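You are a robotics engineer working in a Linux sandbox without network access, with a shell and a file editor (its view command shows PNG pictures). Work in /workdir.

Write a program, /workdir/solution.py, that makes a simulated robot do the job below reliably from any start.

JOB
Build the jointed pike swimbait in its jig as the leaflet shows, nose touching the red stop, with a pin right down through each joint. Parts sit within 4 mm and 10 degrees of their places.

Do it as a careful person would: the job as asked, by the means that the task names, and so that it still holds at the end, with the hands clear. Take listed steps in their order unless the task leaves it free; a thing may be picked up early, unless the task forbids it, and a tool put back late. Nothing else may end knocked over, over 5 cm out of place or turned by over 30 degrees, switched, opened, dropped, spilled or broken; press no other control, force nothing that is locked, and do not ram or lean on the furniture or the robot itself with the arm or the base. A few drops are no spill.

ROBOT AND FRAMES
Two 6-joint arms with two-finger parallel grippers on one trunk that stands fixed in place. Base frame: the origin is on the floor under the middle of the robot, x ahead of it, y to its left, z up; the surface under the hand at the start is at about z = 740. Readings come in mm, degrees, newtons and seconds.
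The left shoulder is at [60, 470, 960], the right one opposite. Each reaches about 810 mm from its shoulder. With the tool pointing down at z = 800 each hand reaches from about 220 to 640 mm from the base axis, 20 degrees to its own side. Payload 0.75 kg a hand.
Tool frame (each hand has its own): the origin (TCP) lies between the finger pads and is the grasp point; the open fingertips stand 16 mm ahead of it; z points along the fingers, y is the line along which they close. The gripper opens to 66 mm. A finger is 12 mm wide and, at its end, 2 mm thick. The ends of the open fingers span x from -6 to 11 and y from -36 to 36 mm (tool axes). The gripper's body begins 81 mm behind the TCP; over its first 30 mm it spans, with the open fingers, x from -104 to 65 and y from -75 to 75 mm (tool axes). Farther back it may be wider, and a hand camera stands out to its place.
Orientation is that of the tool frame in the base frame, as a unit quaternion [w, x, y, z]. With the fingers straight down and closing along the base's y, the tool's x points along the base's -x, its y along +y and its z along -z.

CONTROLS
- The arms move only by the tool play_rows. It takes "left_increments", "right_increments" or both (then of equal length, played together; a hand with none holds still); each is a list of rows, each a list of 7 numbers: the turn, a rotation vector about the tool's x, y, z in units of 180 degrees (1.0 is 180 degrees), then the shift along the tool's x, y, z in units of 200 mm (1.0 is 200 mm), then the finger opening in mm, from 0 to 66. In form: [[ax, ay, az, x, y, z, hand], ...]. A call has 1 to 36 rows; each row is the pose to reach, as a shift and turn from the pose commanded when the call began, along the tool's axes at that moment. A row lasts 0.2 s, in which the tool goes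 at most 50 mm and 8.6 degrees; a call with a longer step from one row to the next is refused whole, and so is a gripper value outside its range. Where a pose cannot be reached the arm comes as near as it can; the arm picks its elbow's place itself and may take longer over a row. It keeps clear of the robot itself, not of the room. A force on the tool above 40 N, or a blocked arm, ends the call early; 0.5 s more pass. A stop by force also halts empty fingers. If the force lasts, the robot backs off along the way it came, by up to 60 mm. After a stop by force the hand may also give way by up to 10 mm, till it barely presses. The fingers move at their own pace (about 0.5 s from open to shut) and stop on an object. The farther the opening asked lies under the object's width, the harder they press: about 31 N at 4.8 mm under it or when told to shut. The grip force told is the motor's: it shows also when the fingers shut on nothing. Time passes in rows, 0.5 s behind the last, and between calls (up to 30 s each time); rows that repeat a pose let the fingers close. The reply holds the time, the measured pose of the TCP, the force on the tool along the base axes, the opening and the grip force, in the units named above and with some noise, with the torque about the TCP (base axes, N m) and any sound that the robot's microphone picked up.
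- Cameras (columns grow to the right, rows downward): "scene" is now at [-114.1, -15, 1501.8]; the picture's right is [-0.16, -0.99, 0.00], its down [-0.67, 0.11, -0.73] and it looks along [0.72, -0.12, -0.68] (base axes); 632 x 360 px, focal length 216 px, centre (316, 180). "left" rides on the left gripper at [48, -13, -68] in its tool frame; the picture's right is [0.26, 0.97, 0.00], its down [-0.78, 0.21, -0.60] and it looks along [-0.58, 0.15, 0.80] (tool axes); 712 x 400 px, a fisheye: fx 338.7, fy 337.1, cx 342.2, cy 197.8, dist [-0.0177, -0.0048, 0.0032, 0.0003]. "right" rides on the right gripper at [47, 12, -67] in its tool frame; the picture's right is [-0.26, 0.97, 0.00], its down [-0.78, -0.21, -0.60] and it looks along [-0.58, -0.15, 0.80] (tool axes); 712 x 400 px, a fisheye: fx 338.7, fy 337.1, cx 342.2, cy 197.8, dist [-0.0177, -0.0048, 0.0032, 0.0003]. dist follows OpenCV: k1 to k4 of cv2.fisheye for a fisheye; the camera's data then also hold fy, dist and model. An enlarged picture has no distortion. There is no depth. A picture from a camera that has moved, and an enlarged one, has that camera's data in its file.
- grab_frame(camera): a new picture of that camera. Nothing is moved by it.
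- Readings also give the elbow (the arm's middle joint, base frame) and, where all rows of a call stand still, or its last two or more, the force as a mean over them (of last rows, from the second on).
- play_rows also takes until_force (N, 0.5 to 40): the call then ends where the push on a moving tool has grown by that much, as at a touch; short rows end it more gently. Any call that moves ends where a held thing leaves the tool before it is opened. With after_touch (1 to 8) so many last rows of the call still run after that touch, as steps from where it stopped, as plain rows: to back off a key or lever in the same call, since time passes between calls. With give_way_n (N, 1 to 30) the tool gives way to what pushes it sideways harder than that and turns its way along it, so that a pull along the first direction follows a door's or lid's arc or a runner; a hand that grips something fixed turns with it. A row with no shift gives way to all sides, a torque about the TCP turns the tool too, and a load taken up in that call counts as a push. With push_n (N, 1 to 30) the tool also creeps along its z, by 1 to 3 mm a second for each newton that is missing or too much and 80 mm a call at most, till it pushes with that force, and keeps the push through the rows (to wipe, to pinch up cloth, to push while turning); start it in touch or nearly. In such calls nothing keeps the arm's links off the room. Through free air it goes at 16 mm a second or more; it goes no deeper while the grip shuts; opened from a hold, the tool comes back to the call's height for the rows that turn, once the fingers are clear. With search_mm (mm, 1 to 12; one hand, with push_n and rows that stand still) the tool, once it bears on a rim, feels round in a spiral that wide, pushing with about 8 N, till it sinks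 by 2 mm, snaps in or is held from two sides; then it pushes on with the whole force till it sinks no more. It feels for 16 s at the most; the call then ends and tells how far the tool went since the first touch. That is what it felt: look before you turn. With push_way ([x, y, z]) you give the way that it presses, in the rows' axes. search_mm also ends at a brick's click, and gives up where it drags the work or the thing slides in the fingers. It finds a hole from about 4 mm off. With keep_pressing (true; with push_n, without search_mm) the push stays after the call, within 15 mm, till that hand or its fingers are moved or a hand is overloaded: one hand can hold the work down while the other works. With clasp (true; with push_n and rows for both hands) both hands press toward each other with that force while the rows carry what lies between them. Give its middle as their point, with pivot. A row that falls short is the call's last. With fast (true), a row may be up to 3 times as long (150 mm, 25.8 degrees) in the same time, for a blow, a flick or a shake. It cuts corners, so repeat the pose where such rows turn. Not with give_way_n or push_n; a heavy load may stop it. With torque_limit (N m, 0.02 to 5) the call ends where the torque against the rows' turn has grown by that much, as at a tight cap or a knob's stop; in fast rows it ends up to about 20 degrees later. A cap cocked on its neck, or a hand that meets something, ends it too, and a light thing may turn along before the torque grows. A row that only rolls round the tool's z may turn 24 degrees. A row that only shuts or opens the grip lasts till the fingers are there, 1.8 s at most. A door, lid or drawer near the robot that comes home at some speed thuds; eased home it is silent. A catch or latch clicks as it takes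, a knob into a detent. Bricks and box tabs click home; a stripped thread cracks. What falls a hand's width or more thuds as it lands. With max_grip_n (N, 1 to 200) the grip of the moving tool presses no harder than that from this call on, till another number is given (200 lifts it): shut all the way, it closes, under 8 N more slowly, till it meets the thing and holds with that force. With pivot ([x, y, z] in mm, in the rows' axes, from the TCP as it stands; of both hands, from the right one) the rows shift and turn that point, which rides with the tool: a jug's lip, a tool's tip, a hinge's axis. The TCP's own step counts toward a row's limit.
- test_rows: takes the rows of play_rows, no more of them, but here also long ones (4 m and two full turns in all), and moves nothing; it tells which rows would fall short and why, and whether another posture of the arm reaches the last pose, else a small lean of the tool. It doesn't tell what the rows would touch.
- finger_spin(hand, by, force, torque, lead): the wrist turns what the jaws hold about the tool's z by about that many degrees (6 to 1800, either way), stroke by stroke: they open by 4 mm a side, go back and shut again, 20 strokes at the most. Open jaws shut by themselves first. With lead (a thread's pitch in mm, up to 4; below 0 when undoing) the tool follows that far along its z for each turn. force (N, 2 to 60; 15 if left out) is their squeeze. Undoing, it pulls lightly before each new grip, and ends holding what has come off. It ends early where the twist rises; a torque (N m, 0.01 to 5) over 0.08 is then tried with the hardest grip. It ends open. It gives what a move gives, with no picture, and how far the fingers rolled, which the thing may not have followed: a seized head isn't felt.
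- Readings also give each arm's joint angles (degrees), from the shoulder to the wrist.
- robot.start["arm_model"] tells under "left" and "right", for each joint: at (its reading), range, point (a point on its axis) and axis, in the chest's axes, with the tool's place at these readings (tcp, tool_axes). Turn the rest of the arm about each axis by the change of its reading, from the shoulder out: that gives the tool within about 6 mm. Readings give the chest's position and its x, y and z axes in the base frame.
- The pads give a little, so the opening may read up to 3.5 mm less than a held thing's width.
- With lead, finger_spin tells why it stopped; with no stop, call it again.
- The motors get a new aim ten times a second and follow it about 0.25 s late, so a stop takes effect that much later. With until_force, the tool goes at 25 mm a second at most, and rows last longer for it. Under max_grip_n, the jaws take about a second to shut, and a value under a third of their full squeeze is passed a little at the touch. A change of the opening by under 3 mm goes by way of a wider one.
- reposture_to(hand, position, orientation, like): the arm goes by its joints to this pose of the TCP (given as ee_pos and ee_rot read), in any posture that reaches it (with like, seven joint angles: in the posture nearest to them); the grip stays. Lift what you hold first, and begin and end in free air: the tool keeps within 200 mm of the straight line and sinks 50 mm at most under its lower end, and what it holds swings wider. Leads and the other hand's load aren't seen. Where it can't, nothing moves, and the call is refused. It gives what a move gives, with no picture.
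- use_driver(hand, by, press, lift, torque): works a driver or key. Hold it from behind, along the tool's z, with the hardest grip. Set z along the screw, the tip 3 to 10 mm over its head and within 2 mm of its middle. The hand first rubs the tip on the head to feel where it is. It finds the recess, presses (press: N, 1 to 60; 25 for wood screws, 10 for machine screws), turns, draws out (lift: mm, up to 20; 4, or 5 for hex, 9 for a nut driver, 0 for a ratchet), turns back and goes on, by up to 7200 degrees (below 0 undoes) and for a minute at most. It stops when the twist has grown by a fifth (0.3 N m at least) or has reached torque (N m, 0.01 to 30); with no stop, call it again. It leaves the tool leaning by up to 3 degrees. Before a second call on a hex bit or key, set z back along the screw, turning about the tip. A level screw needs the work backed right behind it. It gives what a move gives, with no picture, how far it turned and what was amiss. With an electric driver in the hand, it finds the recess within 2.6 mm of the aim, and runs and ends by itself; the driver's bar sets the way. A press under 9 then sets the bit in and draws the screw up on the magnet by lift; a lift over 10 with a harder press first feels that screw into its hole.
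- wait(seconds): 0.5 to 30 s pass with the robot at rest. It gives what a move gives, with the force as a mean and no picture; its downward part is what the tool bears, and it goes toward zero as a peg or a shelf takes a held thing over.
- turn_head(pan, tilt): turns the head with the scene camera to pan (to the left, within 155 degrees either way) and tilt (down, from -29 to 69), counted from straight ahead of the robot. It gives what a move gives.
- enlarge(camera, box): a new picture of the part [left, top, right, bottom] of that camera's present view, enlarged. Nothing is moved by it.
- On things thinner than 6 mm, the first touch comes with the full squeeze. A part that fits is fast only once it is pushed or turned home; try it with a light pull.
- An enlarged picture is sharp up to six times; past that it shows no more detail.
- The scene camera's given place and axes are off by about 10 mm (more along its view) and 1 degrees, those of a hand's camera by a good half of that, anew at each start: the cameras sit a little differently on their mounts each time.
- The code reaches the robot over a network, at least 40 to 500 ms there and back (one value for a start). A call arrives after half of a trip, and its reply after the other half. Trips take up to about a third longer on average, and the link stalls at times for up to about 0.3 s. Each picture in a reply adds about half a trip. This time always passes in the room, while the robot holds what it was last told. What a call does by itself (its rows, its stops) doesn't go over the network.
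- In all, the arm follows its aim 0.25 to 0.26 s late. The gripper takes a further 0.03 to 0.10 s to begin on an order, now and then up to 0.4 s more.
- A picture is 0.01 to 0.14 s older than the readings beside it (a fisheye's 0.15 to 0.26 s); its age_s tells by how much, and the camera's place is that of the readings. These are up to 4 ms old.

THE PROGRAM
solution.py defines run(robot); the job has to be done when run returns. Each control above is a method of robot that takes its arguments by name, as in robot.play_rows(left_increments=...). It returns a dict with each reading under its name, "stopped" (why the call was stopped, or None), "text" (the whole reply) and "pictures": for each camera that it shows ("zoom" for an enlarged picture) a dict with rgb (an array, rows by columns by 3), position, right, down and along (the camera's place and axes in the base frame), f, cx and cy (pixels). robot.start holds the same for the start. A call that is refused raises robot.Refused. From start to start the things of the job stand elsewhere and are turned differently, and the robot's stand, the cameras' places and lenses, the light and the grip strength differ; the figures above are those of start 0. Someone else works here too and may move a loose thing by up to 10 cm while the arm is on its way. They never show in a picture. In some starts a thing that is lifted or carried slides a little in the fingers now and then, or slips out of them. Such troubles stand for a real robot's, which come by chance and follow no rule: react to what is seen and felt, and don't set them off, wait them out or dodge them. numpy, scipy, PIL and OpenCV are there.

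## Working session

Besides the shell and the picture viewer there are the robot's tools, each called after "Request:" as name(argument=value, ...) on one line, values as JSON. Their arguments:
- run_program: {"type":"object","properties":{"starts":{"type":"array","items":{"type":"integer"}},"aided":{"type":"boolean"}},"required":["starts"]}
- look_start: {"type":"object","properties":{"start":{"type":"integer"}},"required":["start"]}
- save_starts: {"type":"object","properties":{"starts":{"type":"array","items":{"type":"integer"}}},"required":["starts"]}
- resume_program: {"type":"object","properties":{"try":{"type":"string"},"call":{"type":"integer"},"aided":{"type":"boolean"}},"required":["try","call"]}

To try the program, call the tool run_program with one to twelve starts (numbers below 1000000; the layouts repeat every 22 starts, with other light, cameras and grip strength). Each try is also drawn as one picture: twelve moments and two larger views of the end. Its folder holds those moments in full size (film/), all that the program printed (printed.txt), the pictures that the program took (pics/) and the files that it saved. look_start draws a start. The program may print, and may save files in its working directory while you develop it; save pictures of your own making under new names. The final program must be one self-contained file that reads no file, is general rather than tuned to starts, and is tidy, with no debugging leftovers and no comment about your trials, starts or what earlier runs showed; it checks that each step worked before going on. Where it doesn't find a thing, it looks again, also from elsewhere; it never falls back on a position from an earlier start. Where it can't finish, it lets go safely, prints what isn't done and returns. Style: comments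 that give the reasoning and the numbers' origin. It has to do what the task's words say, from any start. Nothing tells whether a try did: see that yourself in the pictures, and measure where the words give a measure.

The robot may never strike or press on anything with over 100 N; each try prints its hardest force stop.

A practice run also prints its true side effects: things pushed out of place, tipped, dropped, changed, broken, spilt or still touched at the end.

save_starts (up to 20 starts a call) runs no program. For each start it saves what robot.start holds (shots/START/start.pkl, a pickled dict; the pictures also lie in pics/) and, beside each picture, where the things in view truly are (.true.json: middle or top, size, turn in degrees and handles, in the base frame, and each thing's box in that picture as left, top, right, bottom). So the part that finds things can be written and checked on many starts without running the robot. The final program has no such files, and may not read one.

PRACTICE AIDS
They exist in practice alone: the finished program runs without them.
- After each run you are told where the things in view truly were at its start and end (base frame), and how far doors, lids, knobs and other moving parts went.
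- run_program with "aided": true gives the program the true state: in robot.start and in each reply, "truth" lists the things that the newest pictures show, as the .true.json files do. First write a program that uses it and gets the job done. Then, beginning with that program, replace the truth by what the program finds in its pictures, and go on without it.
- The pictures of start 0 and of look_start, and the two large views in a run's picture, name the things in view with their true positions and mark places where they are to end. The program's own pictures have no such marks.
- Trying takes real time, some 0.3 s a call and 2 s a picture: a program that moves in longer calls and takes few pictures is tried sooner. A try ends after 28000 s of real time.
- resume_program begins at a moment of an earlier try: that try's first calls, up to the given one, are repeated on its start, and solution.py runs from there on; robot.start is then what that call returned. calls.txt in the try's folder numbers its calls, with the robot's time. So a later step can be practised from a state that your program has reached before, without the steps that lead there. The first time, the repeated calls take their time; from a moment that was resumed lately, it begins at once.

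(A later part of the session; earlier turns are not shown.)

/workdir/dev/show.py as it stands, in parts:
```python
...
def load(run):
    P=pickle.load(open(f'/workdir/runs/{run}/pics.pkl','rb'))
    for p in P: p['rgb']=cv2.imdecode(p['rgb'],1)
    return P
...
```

```bash
cd /workdir && python3 - <<'E'
import glob,cv2,numpy as np,os
def row(s,ids):
    ims=[]
    for i in ids:
        f=glob.glob(f'runs/041_start{s}/pics/{i:03d}_*.png')
        if not f: continue
        im=cv2.imread(f[0]); k=400/im.shape[1]; im=cv2.resize(im,None,fx=k,fy=k,interpolation=cv2.INTER_AREA)[:300]
        im=np.pad(im,((0,300-im.shape[0]),(0,0),(0,0))); cv2.putText(im,f'{s} {os.path.basename(f[0])[:-4]}',(5,20),0,0.6,(0,255,255),2); ims.append(im)
    ims=ims[:4]+[np.zeros((300,400,3),np.uint8)]*(4-len(ims)); return np.hstack(ims)
def near(s,lo,hi): return [int(os.path.basename(f)[:3]) for f in sorted(glob.glob(f'runs/041_start{s}/pics/*.png')) if lo<=int(os.path.basename(f)[:3])<=hi]
print(near(190,280,330),near(20,360,400),near(192,30,70),near(194,175,215))
cv2.imwrite('pics/tr_a.png',np.vstack([row(190,near(190,280,310)[-4:]),row(190,[311,312]+near(190,316,330)[:2]),row(20,near(20,360,381)[-2:]+[383,385]),row(192,near(192,30,46)[-2:]+[47]+near(192,48,70)[:1]),row(194,near(194,175,192)[-2:]+[194,195])]))
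E
```

```text
[288, 290, 309, 311, 312, 313, 314, 315, 317, 320, 322, 324] [373, 374, 375, 377, 378, 379, 382, 383, 384, 385, 387, 390] [30, 33, 47, 50, 52, 55, 57, 65, 67] [175, 179, 181, 193, 194, 195, 197, 200, 203, 205, 213]
```

View /workdir/pics/tr_a.png

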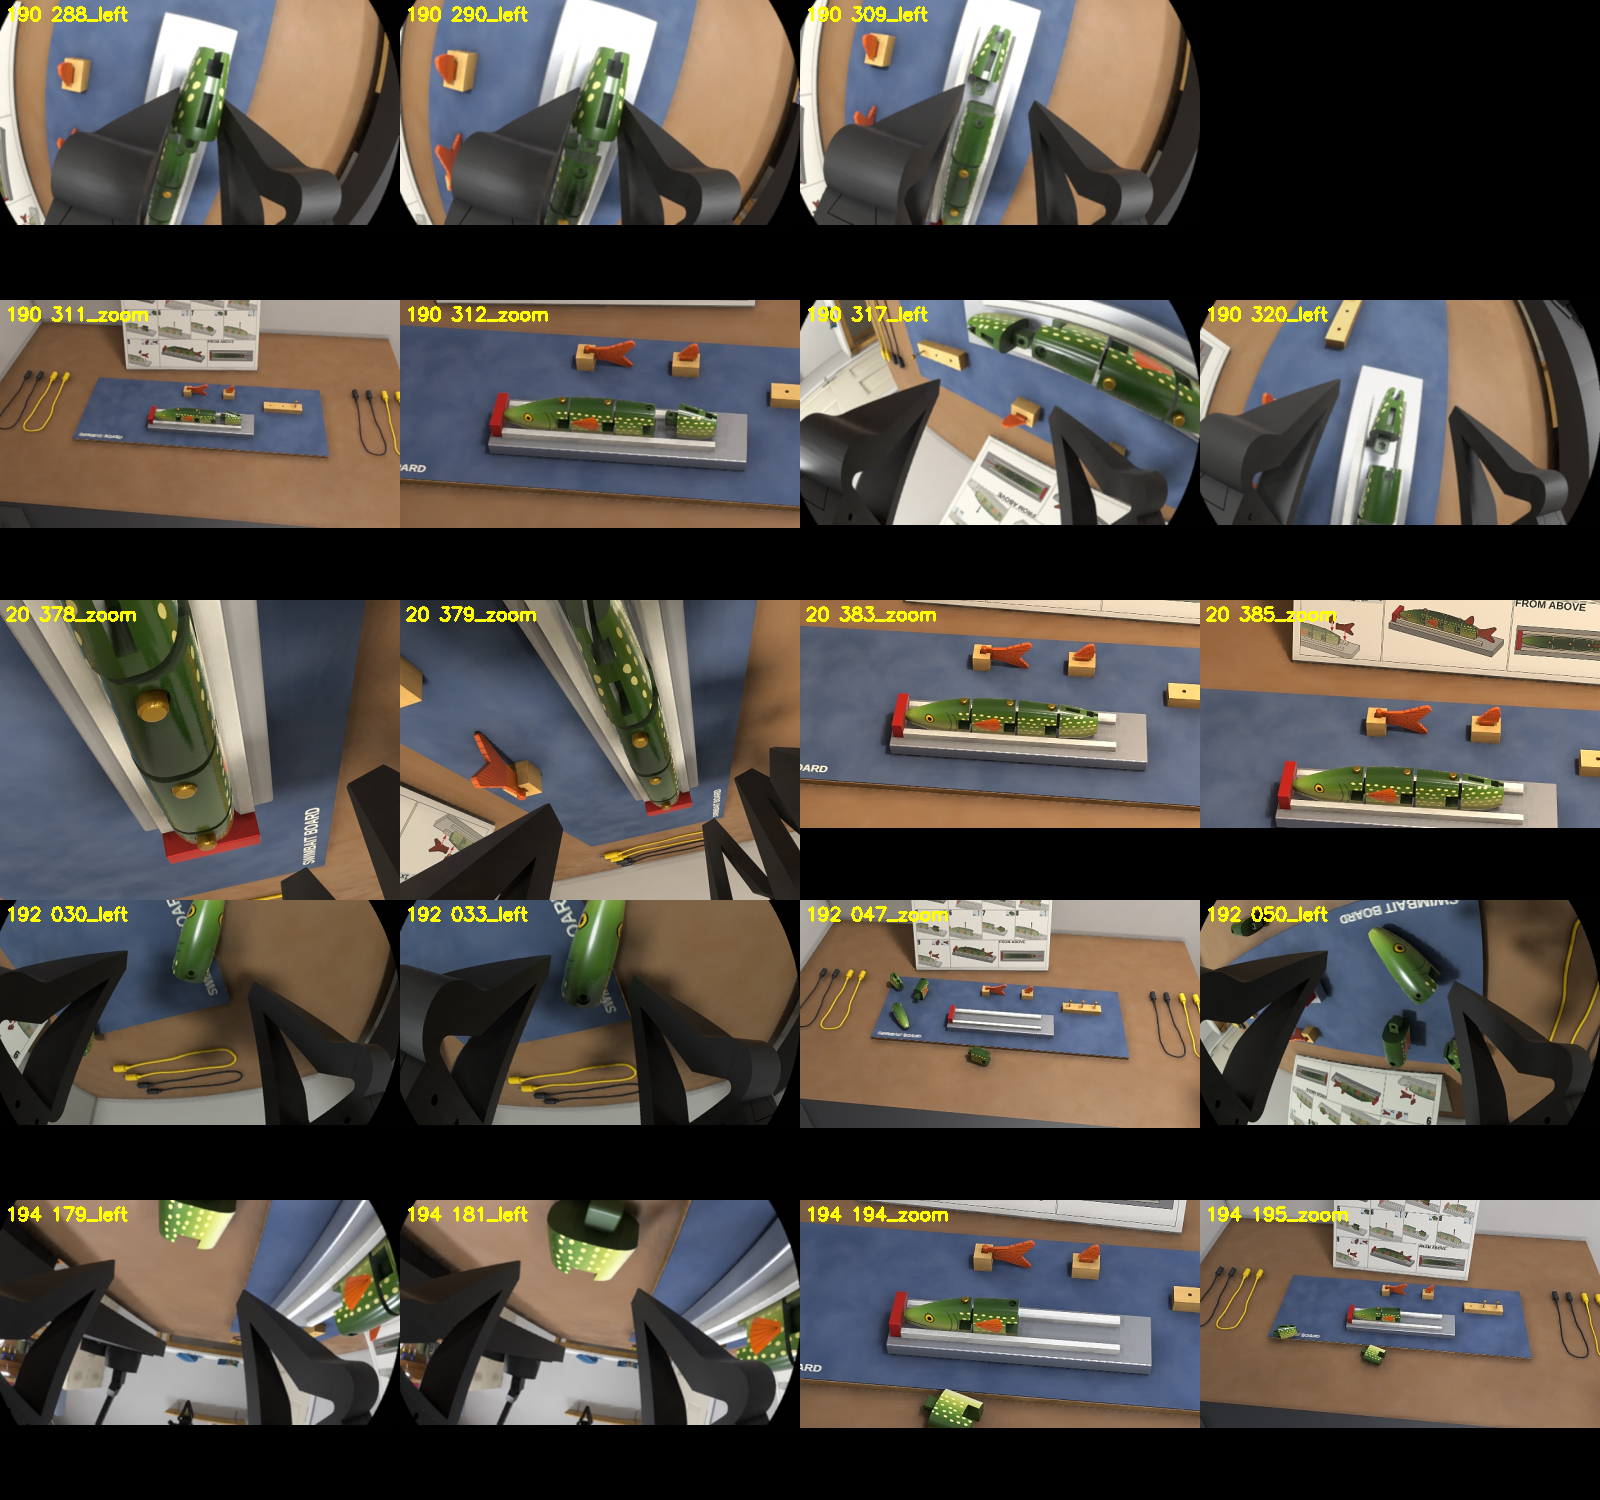

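Request:
run_program(starts=[196,197,198,199,200,201,202,203,204,205,206,207], aided=false)

```text
start 196: the program ran to its end; ended at 836 s after 455 calls; force stops 0; side effects: none; picture: runs/042_start196/film.png
truly, at the start (base frame, mm): pike head middle [643.0, 323.0, 772.0], turned -177.0 degrees; pike chest segment middle [374.0, 165.0, 754.0], turned -115.0 degrees; pike belly segment middle [376.0, -18.0, 762.0], turned 13.0 degrees; pike tail segment middle [382.0, 294.0, 761.0], turned 84.0 degrees; tail fin middle [600.0, 72.0, 774.0], turned -90.0 degrees; dorsal fin middle [600.0, -22.0, 779.0], turned -90.0 degrees; swimbait jig middle [485.0, 47.0, 771.0], turned -90.0 degrees; swimbait board middle [530.0, 50.0, 756.0], turned -90.0 degrees
truly, at the end (base frame, mm): pike head middle [484.0, 139.0, 790.0], turned -90.0 degrees; pike chest segment middle [484.0, 83.0, 791.0], turned -90.0 degrees; pike belly segment middle [485.0, 36.0, 791.0], turned -90.0 degrees; pike tail segment middle [484.0, -9.0, 790.0], turned -90.0 degrees; hinge pin middle [483.0, 109.0, 794.0], turned -22.0 degrees; hinge pin middle [484.0, 59.0, 794.0], turned -9.0 degrees; hinge pin middle [484.0, 14.0, 794.0], turned -12.0 degrees; tail fin middle [485.0, -57.0, 793.0], turned -89.0 degrees; dorsal fin middle [484.0, -12.0, 815.0], turned -90.0 degrees; yellow lead middle [520.0, 515.0, 742.0]; yellow lead middle [520.0, -500.0, 742.0]; black lead middle [521.0, 600.0, 742.0]; black lead middle [521.0, -415.0, 742.0]; yellow plug middle [648.0, -520.0, 747.0], turned -90.0 degrees; yellow plug middle [648.0, 535.0, 747.0], turned -90.0 degrees; black plug middle [646.0, 580.0, 747.0], turned -90.0 degrees
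The swimbait is built.

start 197: the program ran to its end; ended at 599 s after 399 calls; force stops 0; side effects: none; picture: runs/042_start197/film.png
truly, at the start (base frame, mm): pike head middle [443.0, 263.0, 772.0], turned -112.0 degrees; pike chest segment middle [477.0, 382.0, 773.0], turned -84.0 degrees; pike belly segment middle [444.0, -187.0, 773.0], turned -38.0 degrees; pike tail segment middle [562.0, 383.0, 772.0], turned -109.0 degrees; hinge pin middle [559.0, -139.0, 772.0], turned -90.0 degrees; hinge pin middle [559.0, -174.0, 772.0], turned -90.0 degrees; hinge pin middle [559.0, -209.0, 772.0], turned -90.0 degrees; tail fin middle [600.0, 72.0, 774.0], turned -90.0 degrees; swimbait jig middle [485.0, 47.0, 771.0], turned -90.0 degrees; swimbait board middle [530.0, 50.0, 756.0], turned -90.0 degrees; black lead middle [521.0, -415.0, 742.0]; yellow lead middle [520.0, -500.0, 742.0]; black plug middle [646.0, -395.0, 747.0], turned -90.0 degrees; black plug middle [646.0, -435.0, 747.0], turned -90.0 degrees; yellow plug middle [648.0, -480.0, 747.0], turned -90.0 degrees
truly, at the end (base frame, mm): pike head middle [483.0, 139.0, 790.0], turned -89.0 degrees; pike chest segment middle [483.0, 83.0, 791.0], turned -89.0 degrees; pike belly segment middle [484.0, 36.0, 791.0], turned -89.0 degrees; pike tail segment middle [486.0, -9.0, 790.0], turned -91.0 degrees; hinge pin middle [483.0, 108.0, 794.0], turned -9.0 degrees; hinge pin middle [483.0, 58.0, 794.0], turned -10.0 degrees; hinge pin middle [485.0, 14.0, 794.0], turned -83.0 degrees; tail fin middle [486.0, -56.0, 793.0], turned -90.0 degrees; dorsal fin middle [486.0, -11.0, 815.0], turned -93.0 degrees; yellow lead middle [520.0, 515.0, 742.0]; black lead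 middle [521.0, 600.0, 742.0]; yellow lead middle [520.0, -500.0, 742.0]; black lead middle [521.0, -415.0, 742.0]; yellow plug middle [648.0, 535.0, 747.0], turned -90.0 degrees; black plug middle [646.0, 580.0, 747.0], turned -90.0 degrees; yellow plug middle [648.0, 495.0, 747.0], turned -90.0 degrees
The swimbait is built.

start 198: the program ran to its end; ended at 1209 s after 593 calls; force stops 0; side effects: none; picture: runs/042_start198/film.png
truly, at the start (base frame, mm): pike head middle [379.0, 300.0, 761.0], turned -109.0 degrees; pike chest segment middle [467.0, 223.0, 773.0], turned -5.0 degrees; pike belly segment middle [389.0, 1.0, 762.0], turned -178.0 degrees; pike tail segment middle [585.0, 369.0, 772.0], turned 75.0 degrees; hinge pin middle [559.0, -139.0, 772.0], turned -90.0 degrees; tail fin middle [600.0, 72.0, 774.0], turned -90.0 degrees; dorsal fin middle [600.0, -22.0, 779.0], turned -90.0 degrees; swimbait jig middle [485.0, 47.0, 771.0], turned -90.0 degrees; swimbait board middle [530.0, 50.0, 756.0], turned -90.0 degrees; black lead middle [521.0, -415.0, 742.0]
truly, at the end (base frame, mm): pike head middle [484.0, 139.0, 790.0], turned -90.0 degrees; pike chest segment middle [484.0, 84.0, 791.0], turned -89.0 degrees; pike belly segment middle [485.0, 36.0, 791.0], turned -89.0 degrees; pike tail segment middle [484.0, -9.0, 790.0], turned -92.0 degrees; hinge pin middle [484.0, 108.0, 794.0], turned -11.0 degrees; hinge pin middle [484.0, 59.0, 794.0], turned -10.0 degrees; hinge pin middle [485.0, 14.0, 794.0], turned -78.0 degrees; tail fin middle [485.0, -56.0, 793.0], turned -87.0 degrees; dorsal fin middle [484.0, -11.0, 815.0], turned -92.0 degrees; yellow lead middle [520.0, 515.0, 742.0]; yellow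 lead middle [520.0, -500.0, 742.0]; black lead middle [521.0, 600.0, 742.0]; black lead middle [521.0, -415.0, 742.0]; yellow plug middle [648.0, 535.0, 747.0], turned -90.0 degrees; black plug middle [646.0, 580.0, 747.0], turned -90.0 degrees; yellow plug middle [648.0, 495.0, 747.0], turned -90.0 degrees
The swimbait is built.

start 199: the program ran to its end; ended at 843 s after 529 calls; force stops 0; side effects: none; picture: runs/042_start199/film.png
truly, at the start (base frame, mm): pike head middle [455.0, 333.0, 772.0], turned -76.0 degrees; pike chest segment middle [609.0, 330.0, 773.0], turned -9.0 degrees; pike belly segment middle [442.0, -223.0, 773.0], turned 150.0 degrees; pike tail segment middle [519.0, 341.0, 772.0], turned -115.0 degrees; hinge pin middle [559.0, -139.0, 772.0], turned -90.0 degrees; hinge pin middle [559.0, -174.0, 772.0], turned -90.0 degrees; hinge pin middle [559.0, -209.0, 772.0], turned -90.0 degrees; tail fin middle [600.0, 72.0, 774.0], turned -90.0 degrees; dorsal fin middle [600.0, -22.0, 779.0], turned -90.0 degrees; swimbait jig middle [485.0, 47.0, 771.0], turned -90.0 degrees; swimbait board middle [530.0, 50.0, 756.0], turned -90.0 degrees; black lead middle [521.0, -415.0, 742.0]; black plug middle [646.0, -395.0, 747.0], turned -90.0 degrees; yellow lead middle [520.0, -500.0, 742.0]
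truly, at the end (base frame, mm): pike head middle [485.0, 139.0, 790.0], turned -91.0 degrees; pike chest segment middle [484.0, 83.0, 791.0], turned -91.0 degrees; pike belly segment middle [482.0, 36.0, 791.0], turned -89.0 degrees; pike tail segment middle [484.0, -9.0, 790.0], turned -86.0 degrees; hinge pin middle [485.0, 109.0, 794.0], turned -12.0 degrees; hinge pin middle [483.0, 59.0, 794.0], turned -11.0 degrees; hinge pin middle [483.0, 14.0, 794.0], turned -13.0 degrees; tail fin middle [486.0, -56.0, 794.0], turned -89.0 degrees; dorsal fin middle [484.0, -12.0, 815.0], turned -86.0 degrees; yellow lead middle [520.0, 515.0, 742.0]; black lead middle [521.0, 600.0, 742.0]; yellow lead middle [520.0, -500.0, 742.0]; black lead middle [521.0, -415.0, 742.0]; yellow plug middle [648.0, 535.0, 747.0], turned -90.0 degrees; black plug middle [646.0, 580.0, 747.0], turned -90.0 degrees; yellow plug middle [648.0, 495.0, 747.0], turned -90.0 degrees
The swimbait is built.

start 200: the program ran to its end; ended at 1235 s after 657 calls; force stops 0; side effects: none; picture: runs/042_start200/film.png
truly, at the start (base frame, mm): pike head middle [588.0, 174.0, 772.0], turned 177.0 degrees; pike chest segment middle [607.0, 276.0, 773.0], turned -134.0 degrees; pike belly segment middle [382.0, 155.0, 765.0], turned -25.0 degrees; pike tail segment middle [526.0, 433.0, 751.0], turned 34.0 degrees; tail fin middle [600.0, 72.0, 774.0], turned -90.0 degrees; dorsal fin middle [600.0, -22.0, 779.0], turned -90.0 degrees; swimbait jig middle [485.0, 47.0, 771.0], turned -90.0 degrees; swimbait board middle [530.0, 50.0, 756.0], turned -90.0 degrees
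truly, at the end (base frame, mm): pike head middle [486.0, 139.0, 790.0], turned -91.0 degrees; pike chest segment middle [484.0, 83.0, 791.0], turned -91.0 degrees; pike belly segment middle [483.0, 36.0, 791.0], turned -92.0 degrees; pike tail segment middle [483.0, -9.0, 790.0], turned -89.0 degrees; hinge pin middle [486.0, 109.0, 794.0], turned -11.0 degrees; hinge pin middle [483.0, 59.0, 794.0], turned -13.0 degrees; hinge pin middle [482.0, 14.0, 794.0], turned -102.0 degrees; tail fin middle [485.0, -56.0, 793.0], turned -86.0 degrees; dorsal fin middle [482.0, -11.0, 815.0], turned -89.0 degrees; yellow lead middle [520.0, 515.0, 742.0]; black lead middle [521.0, 600.0, 742.0]; yellow lead middle [520.0, -500.0, 742.0]; black lead middle [521.0, -415.0, 742.0]; yellow plug middle [648.0, 535.0, 747.0], turned -90.0 degrees; black plug middle [646.0, 580.0, 747.0], turned -90.0 degrees; yellow plug middle [648.0, 495.0, 747.0], turned -90.0 degrees
The swimbait is built.

start 201: the program ran to its end; ended at 845 s after 449 calls; force stops 0; side effects: none; picture: runs/042_start201/film.png
truly, at the start (base frame, mm): pike head middle [402.0, 339.0, 771.0], turned 150.0 degrees; pike chest segment middle [484.0, 357.0, 773.0], turned 95.0 degrees; pike belly segment middle [440.0, -220.0, 773.0], turned 14.0 degrees; pike tail segment middle [447.0, 267.0, 772.0], turned -50.0 degrees; tail fin middle [600.0, 72.0, 774.0], turned -90.0 degrees; dorsal fin middle [600.0, -22.0, 779.0], turned -90.0 degrees; swimbait jig middle [485.0, 47.0, 771.0], turned -90.0 degrees; yellow lead middle [520.0, -500.0, 742.0]; swimbait board middle [530.0, 50.0, 756.0], turned -90.0 degrees
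truly, at the end (base frame, mm): pike head middle [483.0, 139.0, 790.0], turned -90.0 degrees; pike chest segment middle [483.0, 83.0, 791.0], turned -90.0 degrees; pike belly segment middle [483.0, 36.0, 791.0], turned -89.0 degrees; pike tail segment middle [485.0, -10.0, 790.0], turned -89.0 degrees; hinge pin middle [483.0, 108.0, 794.0], turned -10.0 degrees; hinge pin middle [483.0, 58.0, 794.0], turned -10.0 degrees; hinge pin middle [484.0, 14.0, 794.0], turned -10.0 degrees; tail fin middle [486.0, -57.0, 793.0], turned -89.0 degrees; dorsal fin middle [485.0, -12.0, 815.0], turned -89.0 degrees; yellow lead middle [520.0, 515.0, 742.0]; yellow lead middle [520.0, -500.0, 742.0]; black lead middle [521.0, 600.0, 742.0]; black lead middle [521.0, -415.0, 742.0]; yellow plug middle [648.0, 535.0, 747.0], turned -90.0 degrees; yellow plug middle [648.0, -520.0, 747.0], turned -90.0 degrees; yellow plug middle [648.0, 495.0, 747.0], turned -90.0 degrees
The swimbait is built.

start 202: the program ran to its end; ended at 776 s after 446 calls; force stops 0; side effects: none; picture: runs/042_start202/film.png
truly, at the start (base frame, mm): pike head middle [387.0, 75.0, 765.0], turned -167.0 degrees; pike chest segment middle [562.0, 203.0, 773.0], turned 66.0 degrees; pike belly segment middle [373.0, 193.0, 762.0], turned -39.0 degrees; pike tail segment middle [500.0, 429.0, 772.0], turned -30.0 degrees; tail fin middle [600.0, 122.0, 774.0], turned -90.0 degrees; dorsal fin middle [600.0, 28.0, 779.0], turned -90.0 degrees; swimbait jig middle [485.0, 97.0, 771.0], turned -90.0 degrees; swimbait board middle [530.0, 100.0, 756.0], turned -90.0 degrees
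truly, at the end (base frame, mm): pike head middle [483.0, 189.0, 790.0], turned -90.0 degrees; pike chest segment middle [483.0, 133.0, 791.0], turned -90.0 degrees; pike belly segment middle [484.0, 86.0, 791.0], turned -90.0 degrees; pike tail segment middle [485.0, 41.0, 790.0], turned -90.0 degrees; hinge pin middle [482.0, 158.0, 794.0], turned -123.0 degrees; hinge pin middle [483.0, 109.0, 794.0], turned -34.0 degrees; hinge pin middle [484.0, 64.0, 794.0], turned -79.0 degrees; tail fin middle [484.0, -6.0, 793.0], turned -92.0 degrees; dorsal fin middle [486.0, 39.0, 815.0], turned -90.0 degrees; yellow lead middle [520.0, 565.0, 742.0]; yellow lead middle [520.0, -450.0, 742.0]; black lead middle [521.0, 650.0, 742.0]; black lead middle [521.0, -365.0, 742.0]; yellow plug middle [648.0, -470.0, 747.0], turned -90.0 degrees; yellow plug middle [648.0, 545.0, 747.0], turned -90.0 degrees; yellow plug middle [648.0, 585.0, 747.0], turned -90.0 degrees
The swimbait is built.

start 203: the program ran to its end; ended at 745 s after 462 calls; force stops 0; side effects: none; picture: runs/042_start203/film.png
truly, at the start (base frame, mm): pike head middle [530.0, 284.0, 772.0], turned -102.0 degrees; pike chest segment middle [575.0, 177.0, 773.0], turned -109.0 degrees; pike belly segment middle [625.0, -256.0, 773.0], turned -64.0 degrees; pike tail segment middle [476.0, 426.0, 761.0], turned -83.0 degrees; tail fin middle [600.0, 72.0, 774.0], turned -90.0 degrees; dorsal fin middle [600.0, -22.0, 779.0], turned -90.0 degrees; swimbait jig middle [485.0, 47.0, 771.0], turned -90.0 degrees; swimbait board middle [530.0, 50.0, 756.0], turned -90.0 degrees
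truly, at the end (base frame, mm): pike head middle [484.0, 139.0, 790.0], turned -89.0 degrees; pike chest segment middle [485.0, 83.0, 791.0], turned -89.0 degrees; pike belly segment middle [487.0, 36.0, 791.0], turned -89.0 degrees; pike tail segment middle [487.0, -9.0, 790.0], turned -93.0 degrees; hinge pin middle [484.0, 108.0, 794.0], turned -11.0 degrees; hinge pin middle [486.0, 59.0, 794.0], turned -10.0 degrees; hinge pin middle [488.0, 14.0, 794.0], turned -10.0 degrees; tail fin middle [485.0, -56.0, 793.0], turned -90.0 degrees; dorsal fin middle [486.0, -11.0, 815.0], turned -93.0 degrees; yellow lead middle [520.0, 515.0, 742.0]; yellow lead middle [520.0, -500.0, 742.0]; black lead middle [521.0, 600.0, 742.0]; black lead middle [521.0, -415.0, 742.0]; yellow plug middle [648.0, -520.0, 747.0], turned -90.0 degrees; yellow plug middle [648.0, 495.0, 747.0], turned -90.0 degrees; yellow plug middle [648.0, -480.0, 747.0], turned -90.0 degrees
The swimbait is built.

start 204: the program ran to its end; ended at 867 s after 507 calls; force stops 0; side effects: none; picture: runs/042_start204/film.png
truly, at the start (base frame, mm): pike head middle [369.0, 293.0, 752.0], turned 55.0 degrees; pike chest segment middle [556.0, 302.0, 773.0], turned -5.0 degrees; pike belly segment middle [550.0, -278.0, 773.0], turned -83.0 degrees; pike tail segment middle [395.0, 129.0, 761.0], turned 99.0 degrees; tail fin middle [600.0, 72.0, 774.0], turned -90.0 degrees; dorsal fin middle [600.0, -22.0, 779.0], turned -90.0 degrees; swimbait jig middle [485.0, 47.0, 771.0], turned -90.0 degrees; swimbait board middle [530.0, 50.0, 756.0], turned -90.0 degrees
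truly, at the end (base frame, mm): pike head middle [483.0, 139.0, 790.0], turned -89.0 degrees; pike chest segment middle [483.0, 83.0, 791.0], turned -89.0 degrees; pike belly segment middle [484.0, 36.0, 791.0], turned -90.0 degrees; pike tail segment middle [486.0, -9.0, 790.0], turned -88.0 degrees; hinge pin middle [484.0, 108.0, 794.0], turned -16.0 degrees; hinge pin middle [483.0, 58.0, 794.0], turned -11.0 degrees; hinge pin middle [485.0, 14.0, 794.0], turned -12.0 degrees; tail fin middle [486.0, -56.0, 793.0], turned -92.0 degrees; dorsal fin middle [487.0, -11.0, 815.0], turned -88.0 degrees; yellow lead middle [520.0, 515.0, 742.0]; yellow lead middle [520.0, -500.0, 742.0]; black lead middle [521.0, 600.0, 742.0]; black lead middle [521.0, -415.0, 742.0]; yellow plug middle [648.0, 535.0, 747.0], turned -90.0 degrees; yellow plug middle [648.0, 495.0, 747.0], turned -90.0 degrees; black plug middle [646.0, 580.0, 747.0], turned -90.0 degrees
head: the head has slipped out of the left hand
The swimbait is built.

start 205: the program ran to its end; ended at 660 s after 418 calls; force stops 0; side effects: none; picture: runs/042_start205/film.png
truly, at the start (base frame, mm): pike head middle [446.0, 310.0, 772.0], turned 139.0 degrees; pike chest segment middle [623.0, 370.0, 773.0], turned -8.0 degrees; pike belly segment middle [629.0, -263.0, 773.0], turned -1.0 degrees; pike tail segment middle [382.0, 202.0, 763.0], turned 12.0 degrees; tail fin middle [600.0, 73.0, 774.0], turned -90.0 degrees; dorsal fin middle [600.0, -22.0, 779.0], turned -90.0 degrees; swimbait jig middle [485.0, 48.0, 771.0], turned -90.0 degrees; swimbait board middle [530.0, 50.0, 756.0], turned -90.0 degrees
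truly, at the end (base frame, mm): pike head middle [483.0, 139.0, 790.0], turned -90.0 degrees; pike chest segment middle [483.0, 84.0, 791.0], turned -90.0 degrees; pike belly segment middle [484.0, 36.0, 791.0], turned -90.0 degrees; pike tail segment middle [485.0, -9.0, 790.0], turned -90.0 degrees; hinge pin middle [483.0, 108.0, 794.0], turned -11.0 degrees; hinge pin middle [483.0, 59.0, 794.0], turned -10.0 degrees; hinge pin middle [485.0, 14.0, 794.0], turned -12.0 degrees; tail fin middle [484.0, -56.0, 793.0], turned -93.0 degrees; dorsal fin middle [485.0, -11.0, 815.0], turned -90.0 degrees; yellow lead middle [521.0, -500.0, 742.0]; yellow lead middle [520.0, 515.0, 742.0]; black lead middle [520.0, 600.0, 742.0]; black lead middle [521.0, -415.0, 742.0]; yellow plug middle [648.0, -520.0, 747.0], turned -90.0 degrees; yellow plug middle [648.0, -480.0, 747.0], turned -90.0 degrees; yellow plug middle [648.0, 535.0, 747.0], turned -90.0 degrees
The swimbait is built.

start 206: the program ran to its end; ended at 909 s after 501 calls; force stops 0; side effects: none; picture: runs/042_start206/film.png
truly, at the start (base frame, mm): pike head middle [385.0, 85.0, 761.0], turned -126.0 degrees; pike chest segment middle [477.0, 366.0, 766.0], turned -71.0 degrees; pike belly segment middle [386.0, -34.0, 766.0], turned 5.0 degrees; pike tail segment middle [625.0, 121.0, 772.0], turned 125.0 degrees; hinge pin middle [559.0, -189.0, 772.0], turned -90.0 degrees; tail fin middle [600.0, 23.0, 774.0], turned -90.0 degrees; swimbait jig middle [485.0, -2.0, 771.0], turned -90.0 degrees; swimbait board middle [530.0, 0.0, 756.0], turned -90.0 degrees; black lead middle [521.0, -465.0, 742.0]
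truly, at the end (base frame, mm): pike head middle [483.0, 89.0, 790.0], turned -90.0 degrees; pike chest segment middle [483.0, 34.0, 791.0], turned -89.0 degrees; pike belly segment middle [484.0, -15.0, 791.0], turned -91.0 degrees; pike tail segment middle [484.0, -59.0, 790.0], turned -92.0 degrees; hinge pin middle [483.0, 58.0, 794.0], turned -10.0 degrees; hinge pin middle [484.0, 9.0, 794.0], turned -9.0 degrees; hinge pin middle [484.0, -37.0, 794.0], turned -75.0 degrees; tail fin middle [484.0, -106.0, 793.0], turned -87.0 degrees; dorsal fin middle [484.0, -61.0, 815.0], turned -92.0 degrees; yellow lead middle [521.0, -550.0, 742.0]; black lead middle [521.0, 550.0, 742.0]; black lead middle [521.0, -465.0, 742.0]; yellow lead middle [520.0, 465.0, 742.0]; yellow plug middle [648.0, -530.0, 747.0], turned -90.0 degrees; black plug middle [645.0, 530.0, 747.0], turned -90.0 degrees; black plug middle [645.0, 570.0, 747.0], turned -90.0 degrees
The swimbait is built.

start 207: the program ran to its end; ended at 774 s after 491 calls; force stops 0; side effects: none; picture: runs/042_start207/film.png
truly, at the start (base frame, mm): pike head middle [329.0, 71.0, 752.0], turned 127.0 degrees; pike chest segment middle [606.0, 225.0, 773.0], turned -43.0 degrees; pike belly segment middle [595.0, -254.0, 773.0], turned 10.0 degrees; pike tail segment middle [615.0, 305.0, 772.0], turned -118.0 degrees; hinge pin middle [559.0, -139.0, 772.0], turned -90.0 degrees; hinge pin middle [559.0, -174.0, 772.0], turned -90.0 degrees; tail fin middle [600.0, 73.0, 774.0], turned -90.0 degrees; black lead middle [520.0, 600.0, 742.0]; yellow lead middle [520.0, 515.0, 742.0]; black lead middle [521.0, -415.0, 742.0]; black plug middle [645.0, 620.0, 747.0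], turned -90.0 degrees; black plug middle [645.0, 580.0, 747.0], turned -90.0 degrees; yellow plug middle [648.0, 535.0, 747.0], turned -90.0 degrees; swimbait jig middle [485.0, 48.0, 771.0], turned -90.0 degrees; yellow lead middle [521.0, -500.0, 742.0]; yellow plug middle [648.0, 495.0, 747.0], turned -90.0 degrees
truly, at the end (base frame, mm): pike head middle [483.0, 139.0, 790.0], turned -90.0 degrees; pike chest segment middle [484.0, 83.0, 791.0], turned -90.0 degrees; pike belly segment middle [483.0, 35.0, 791.0], turned -90.0 degrees; pike tail segment middle [484.0, -10.0, 790.0], turned -89.0 degrees; hinge pin middle [483.0, 108.0, 794.0], turned -29.0 degrees; hinge pin middle [483.0, 59.0, 794.0], turned -9.0 degrees; hinge pin middle [483.0, 13.0, 794.0], turned -14.0 degrees; tail fin middle [485.0, -57.0, 793.0], turned -89.0 degrees; dorsal fin middle [484.0, -12.0, 815.0], turned -89.0 degrees; yellow lead middle [520.0, 515.0, 742.0]; yellow lead middle [521.0, -500.0, 742.0]; black lead middle [520.0, 600.0, 742.0]; black lead middle [521.0, -415.0, 742.0]; yellow plug middle [648.0, 535.0, 747.0], turned -90.0 degrees; black plug middle [645.0, 580.0, 747.0], turned -90.0 degrees; yellow plug middle [648.0, 495.0, 747.0], turned -90.0 degrees
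The swimbait is built.
```

```bash
cd /workdir; python3 - <<'E'
import glob,cv2,numpy as np,json
cells=[]
for s in range(196,208):
    fs=[f for f in sorted(glob.glob(f'runs/042_start{s}/pics/*zoom*.png')) if json.load(open(f[:-4]+'.json'))['position'][2]<1400][-4:-2]
    ims=[cv2.resize(cv2.imread(f),(330,330),interpolation=cv2.INTER_AREA) for f in fs]
    r=np.hstack(ims); cv2.putText(r,str(s),(5,20),0,0.7,(0,255,255),2); cells.append(r)
cv2.imwrite('pics/end_c.png',np.vstack([np.hstack(cells[i:i+2]) for i in range(0,12,2)]))
E
cmp solution.py runs/042_start207/solution.py && cmp solution.py runs/041_start20/solution.py && echo same file; sed -n 1,32p solution.py; grep -n "^import\|^from" solution.py; grep -nE "open\(|pickle|imwrite|imread|np\.load|'truth'|DBG|print\(" solution.py; grep -niE "#.*(start [0-9]|trial|run [0-9]|earlier run|practice|debug)" solution.py; python3 dev/unused.py; awk 'length>120' solution.py | wc -l; cat runs/04[12]*/printed.txt | sort | uniq -c
```

```text
same file
"""Builds the jointed pike swimbait in its jig.

The arms' readings are some mm and degrees off, and the joints need half a mm. So nothing is placed by
the readings alone: the kit's shapes are fitted to the edges in the cameras' pictures, which tells where
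the parts are, where the hands are against the jig, and how a part sits in the fingers.

The scene camera finds the board and the loose segments. A planner picks the hand and the grasp for each
part, with a stop on the table or a change of hands where no one grasp serves at both ends. Segments are
set down in the channel and slid home; pins and fins are steered into their holes while the other hand's
camera looks on. Each step is checked, what has moved or fallen is looked for, and at the end the fish
is inspected and set straight.
"""

import collections
import contextlib
import itertools

import cv2
import numpy as np
from scipy.linalg import block_diag
from scipy.spatial import ConvexHull
from scipy.spatial.distance import cdist
from scipy.spatial.transform import Rotation

# ---------------------------------------------------------------------------------------------
# Poses are 4 x 4 matrices, or stacks of them. Lengths are mm; angles are degrees, except in
# rotation vectors. A twist is a shift and a rotation vector, both along the room's axes.
# ---------------------------------------------------------------------------------------------

X, Y, Z = np.eye(3)


14:import collections
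15:import contextlib
16:import itertools
18:import cv2
19:import numpy as np
20:from scipy.linalg import block_diag
21:from scipy.spatial import ConvexHull
22:from scipy.spatial.distance import cdist
23:from scipy.spatial.transform import Rotation
2528:                print(f'{name}: {trouble}')
2538:        print('Not done: ' + '; '.join(faults) + '.' if faults else 'The swimbait is built.')
0
     24 The swimbait is built.
      1 belly: the left arm was stopped (stopped in row 6 (left hand): the held thing left the tool; the commanded pose is now the measured one)
      1 belly: the right hand stays 8 mm off its goal
      1 head: the head has slipped out of the left hand
      1 head: the left arm was stopped (stopped in row 8 (left hand): the held thing left the tool; the commanded pose is now the measured one)
      1 tail fin: the left arm was stopped (stopped in row 3 (left hand): the held thing left the tool; the commanded pose is now the measured one)
      1 tail: the tail has tipped over or been knocked out of its place
```

View /workdir/pics/end_c.png

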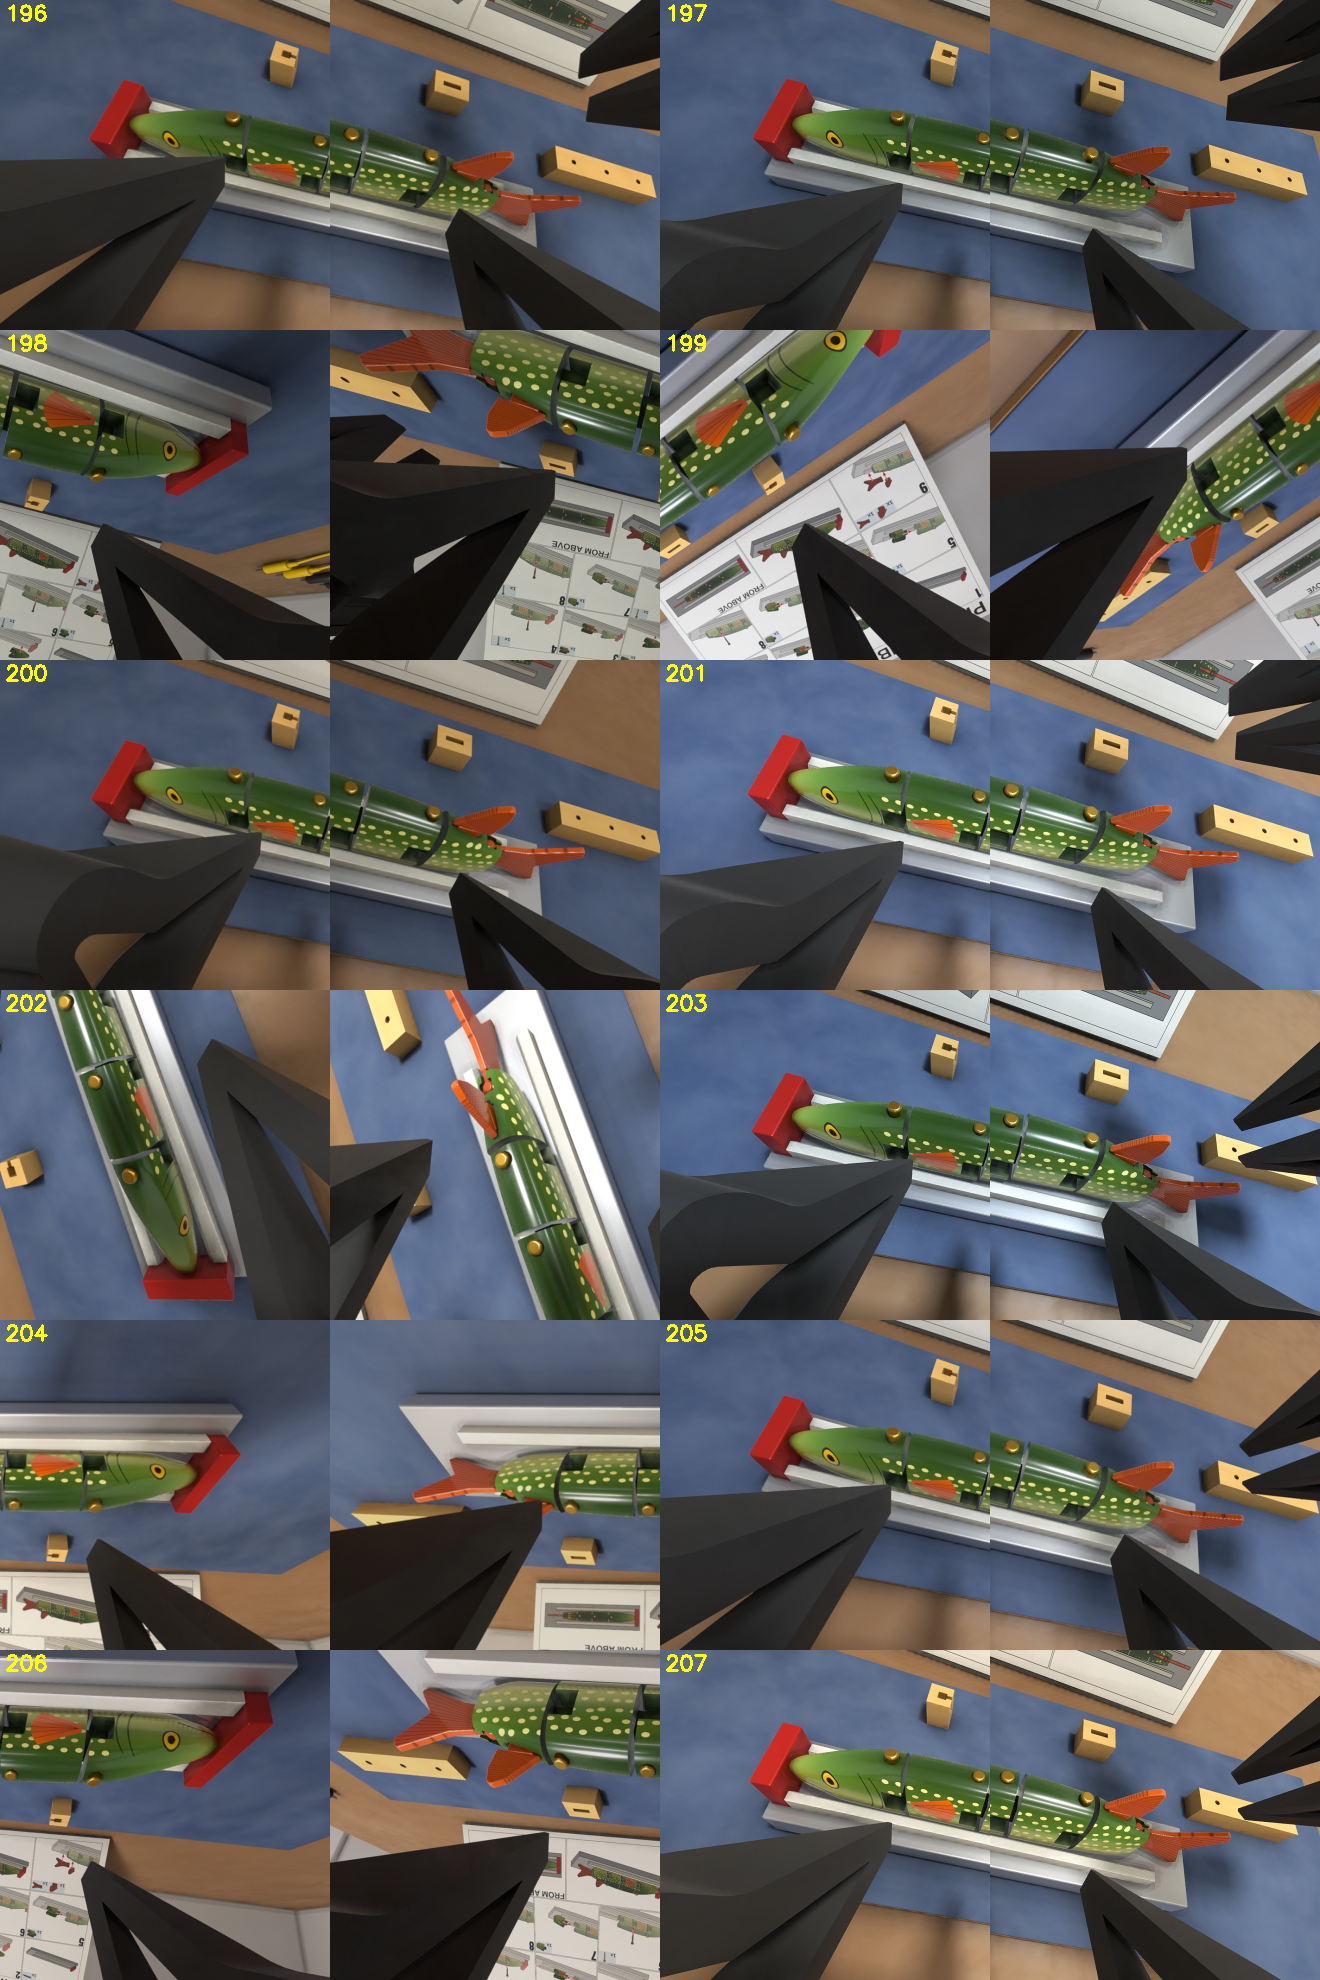

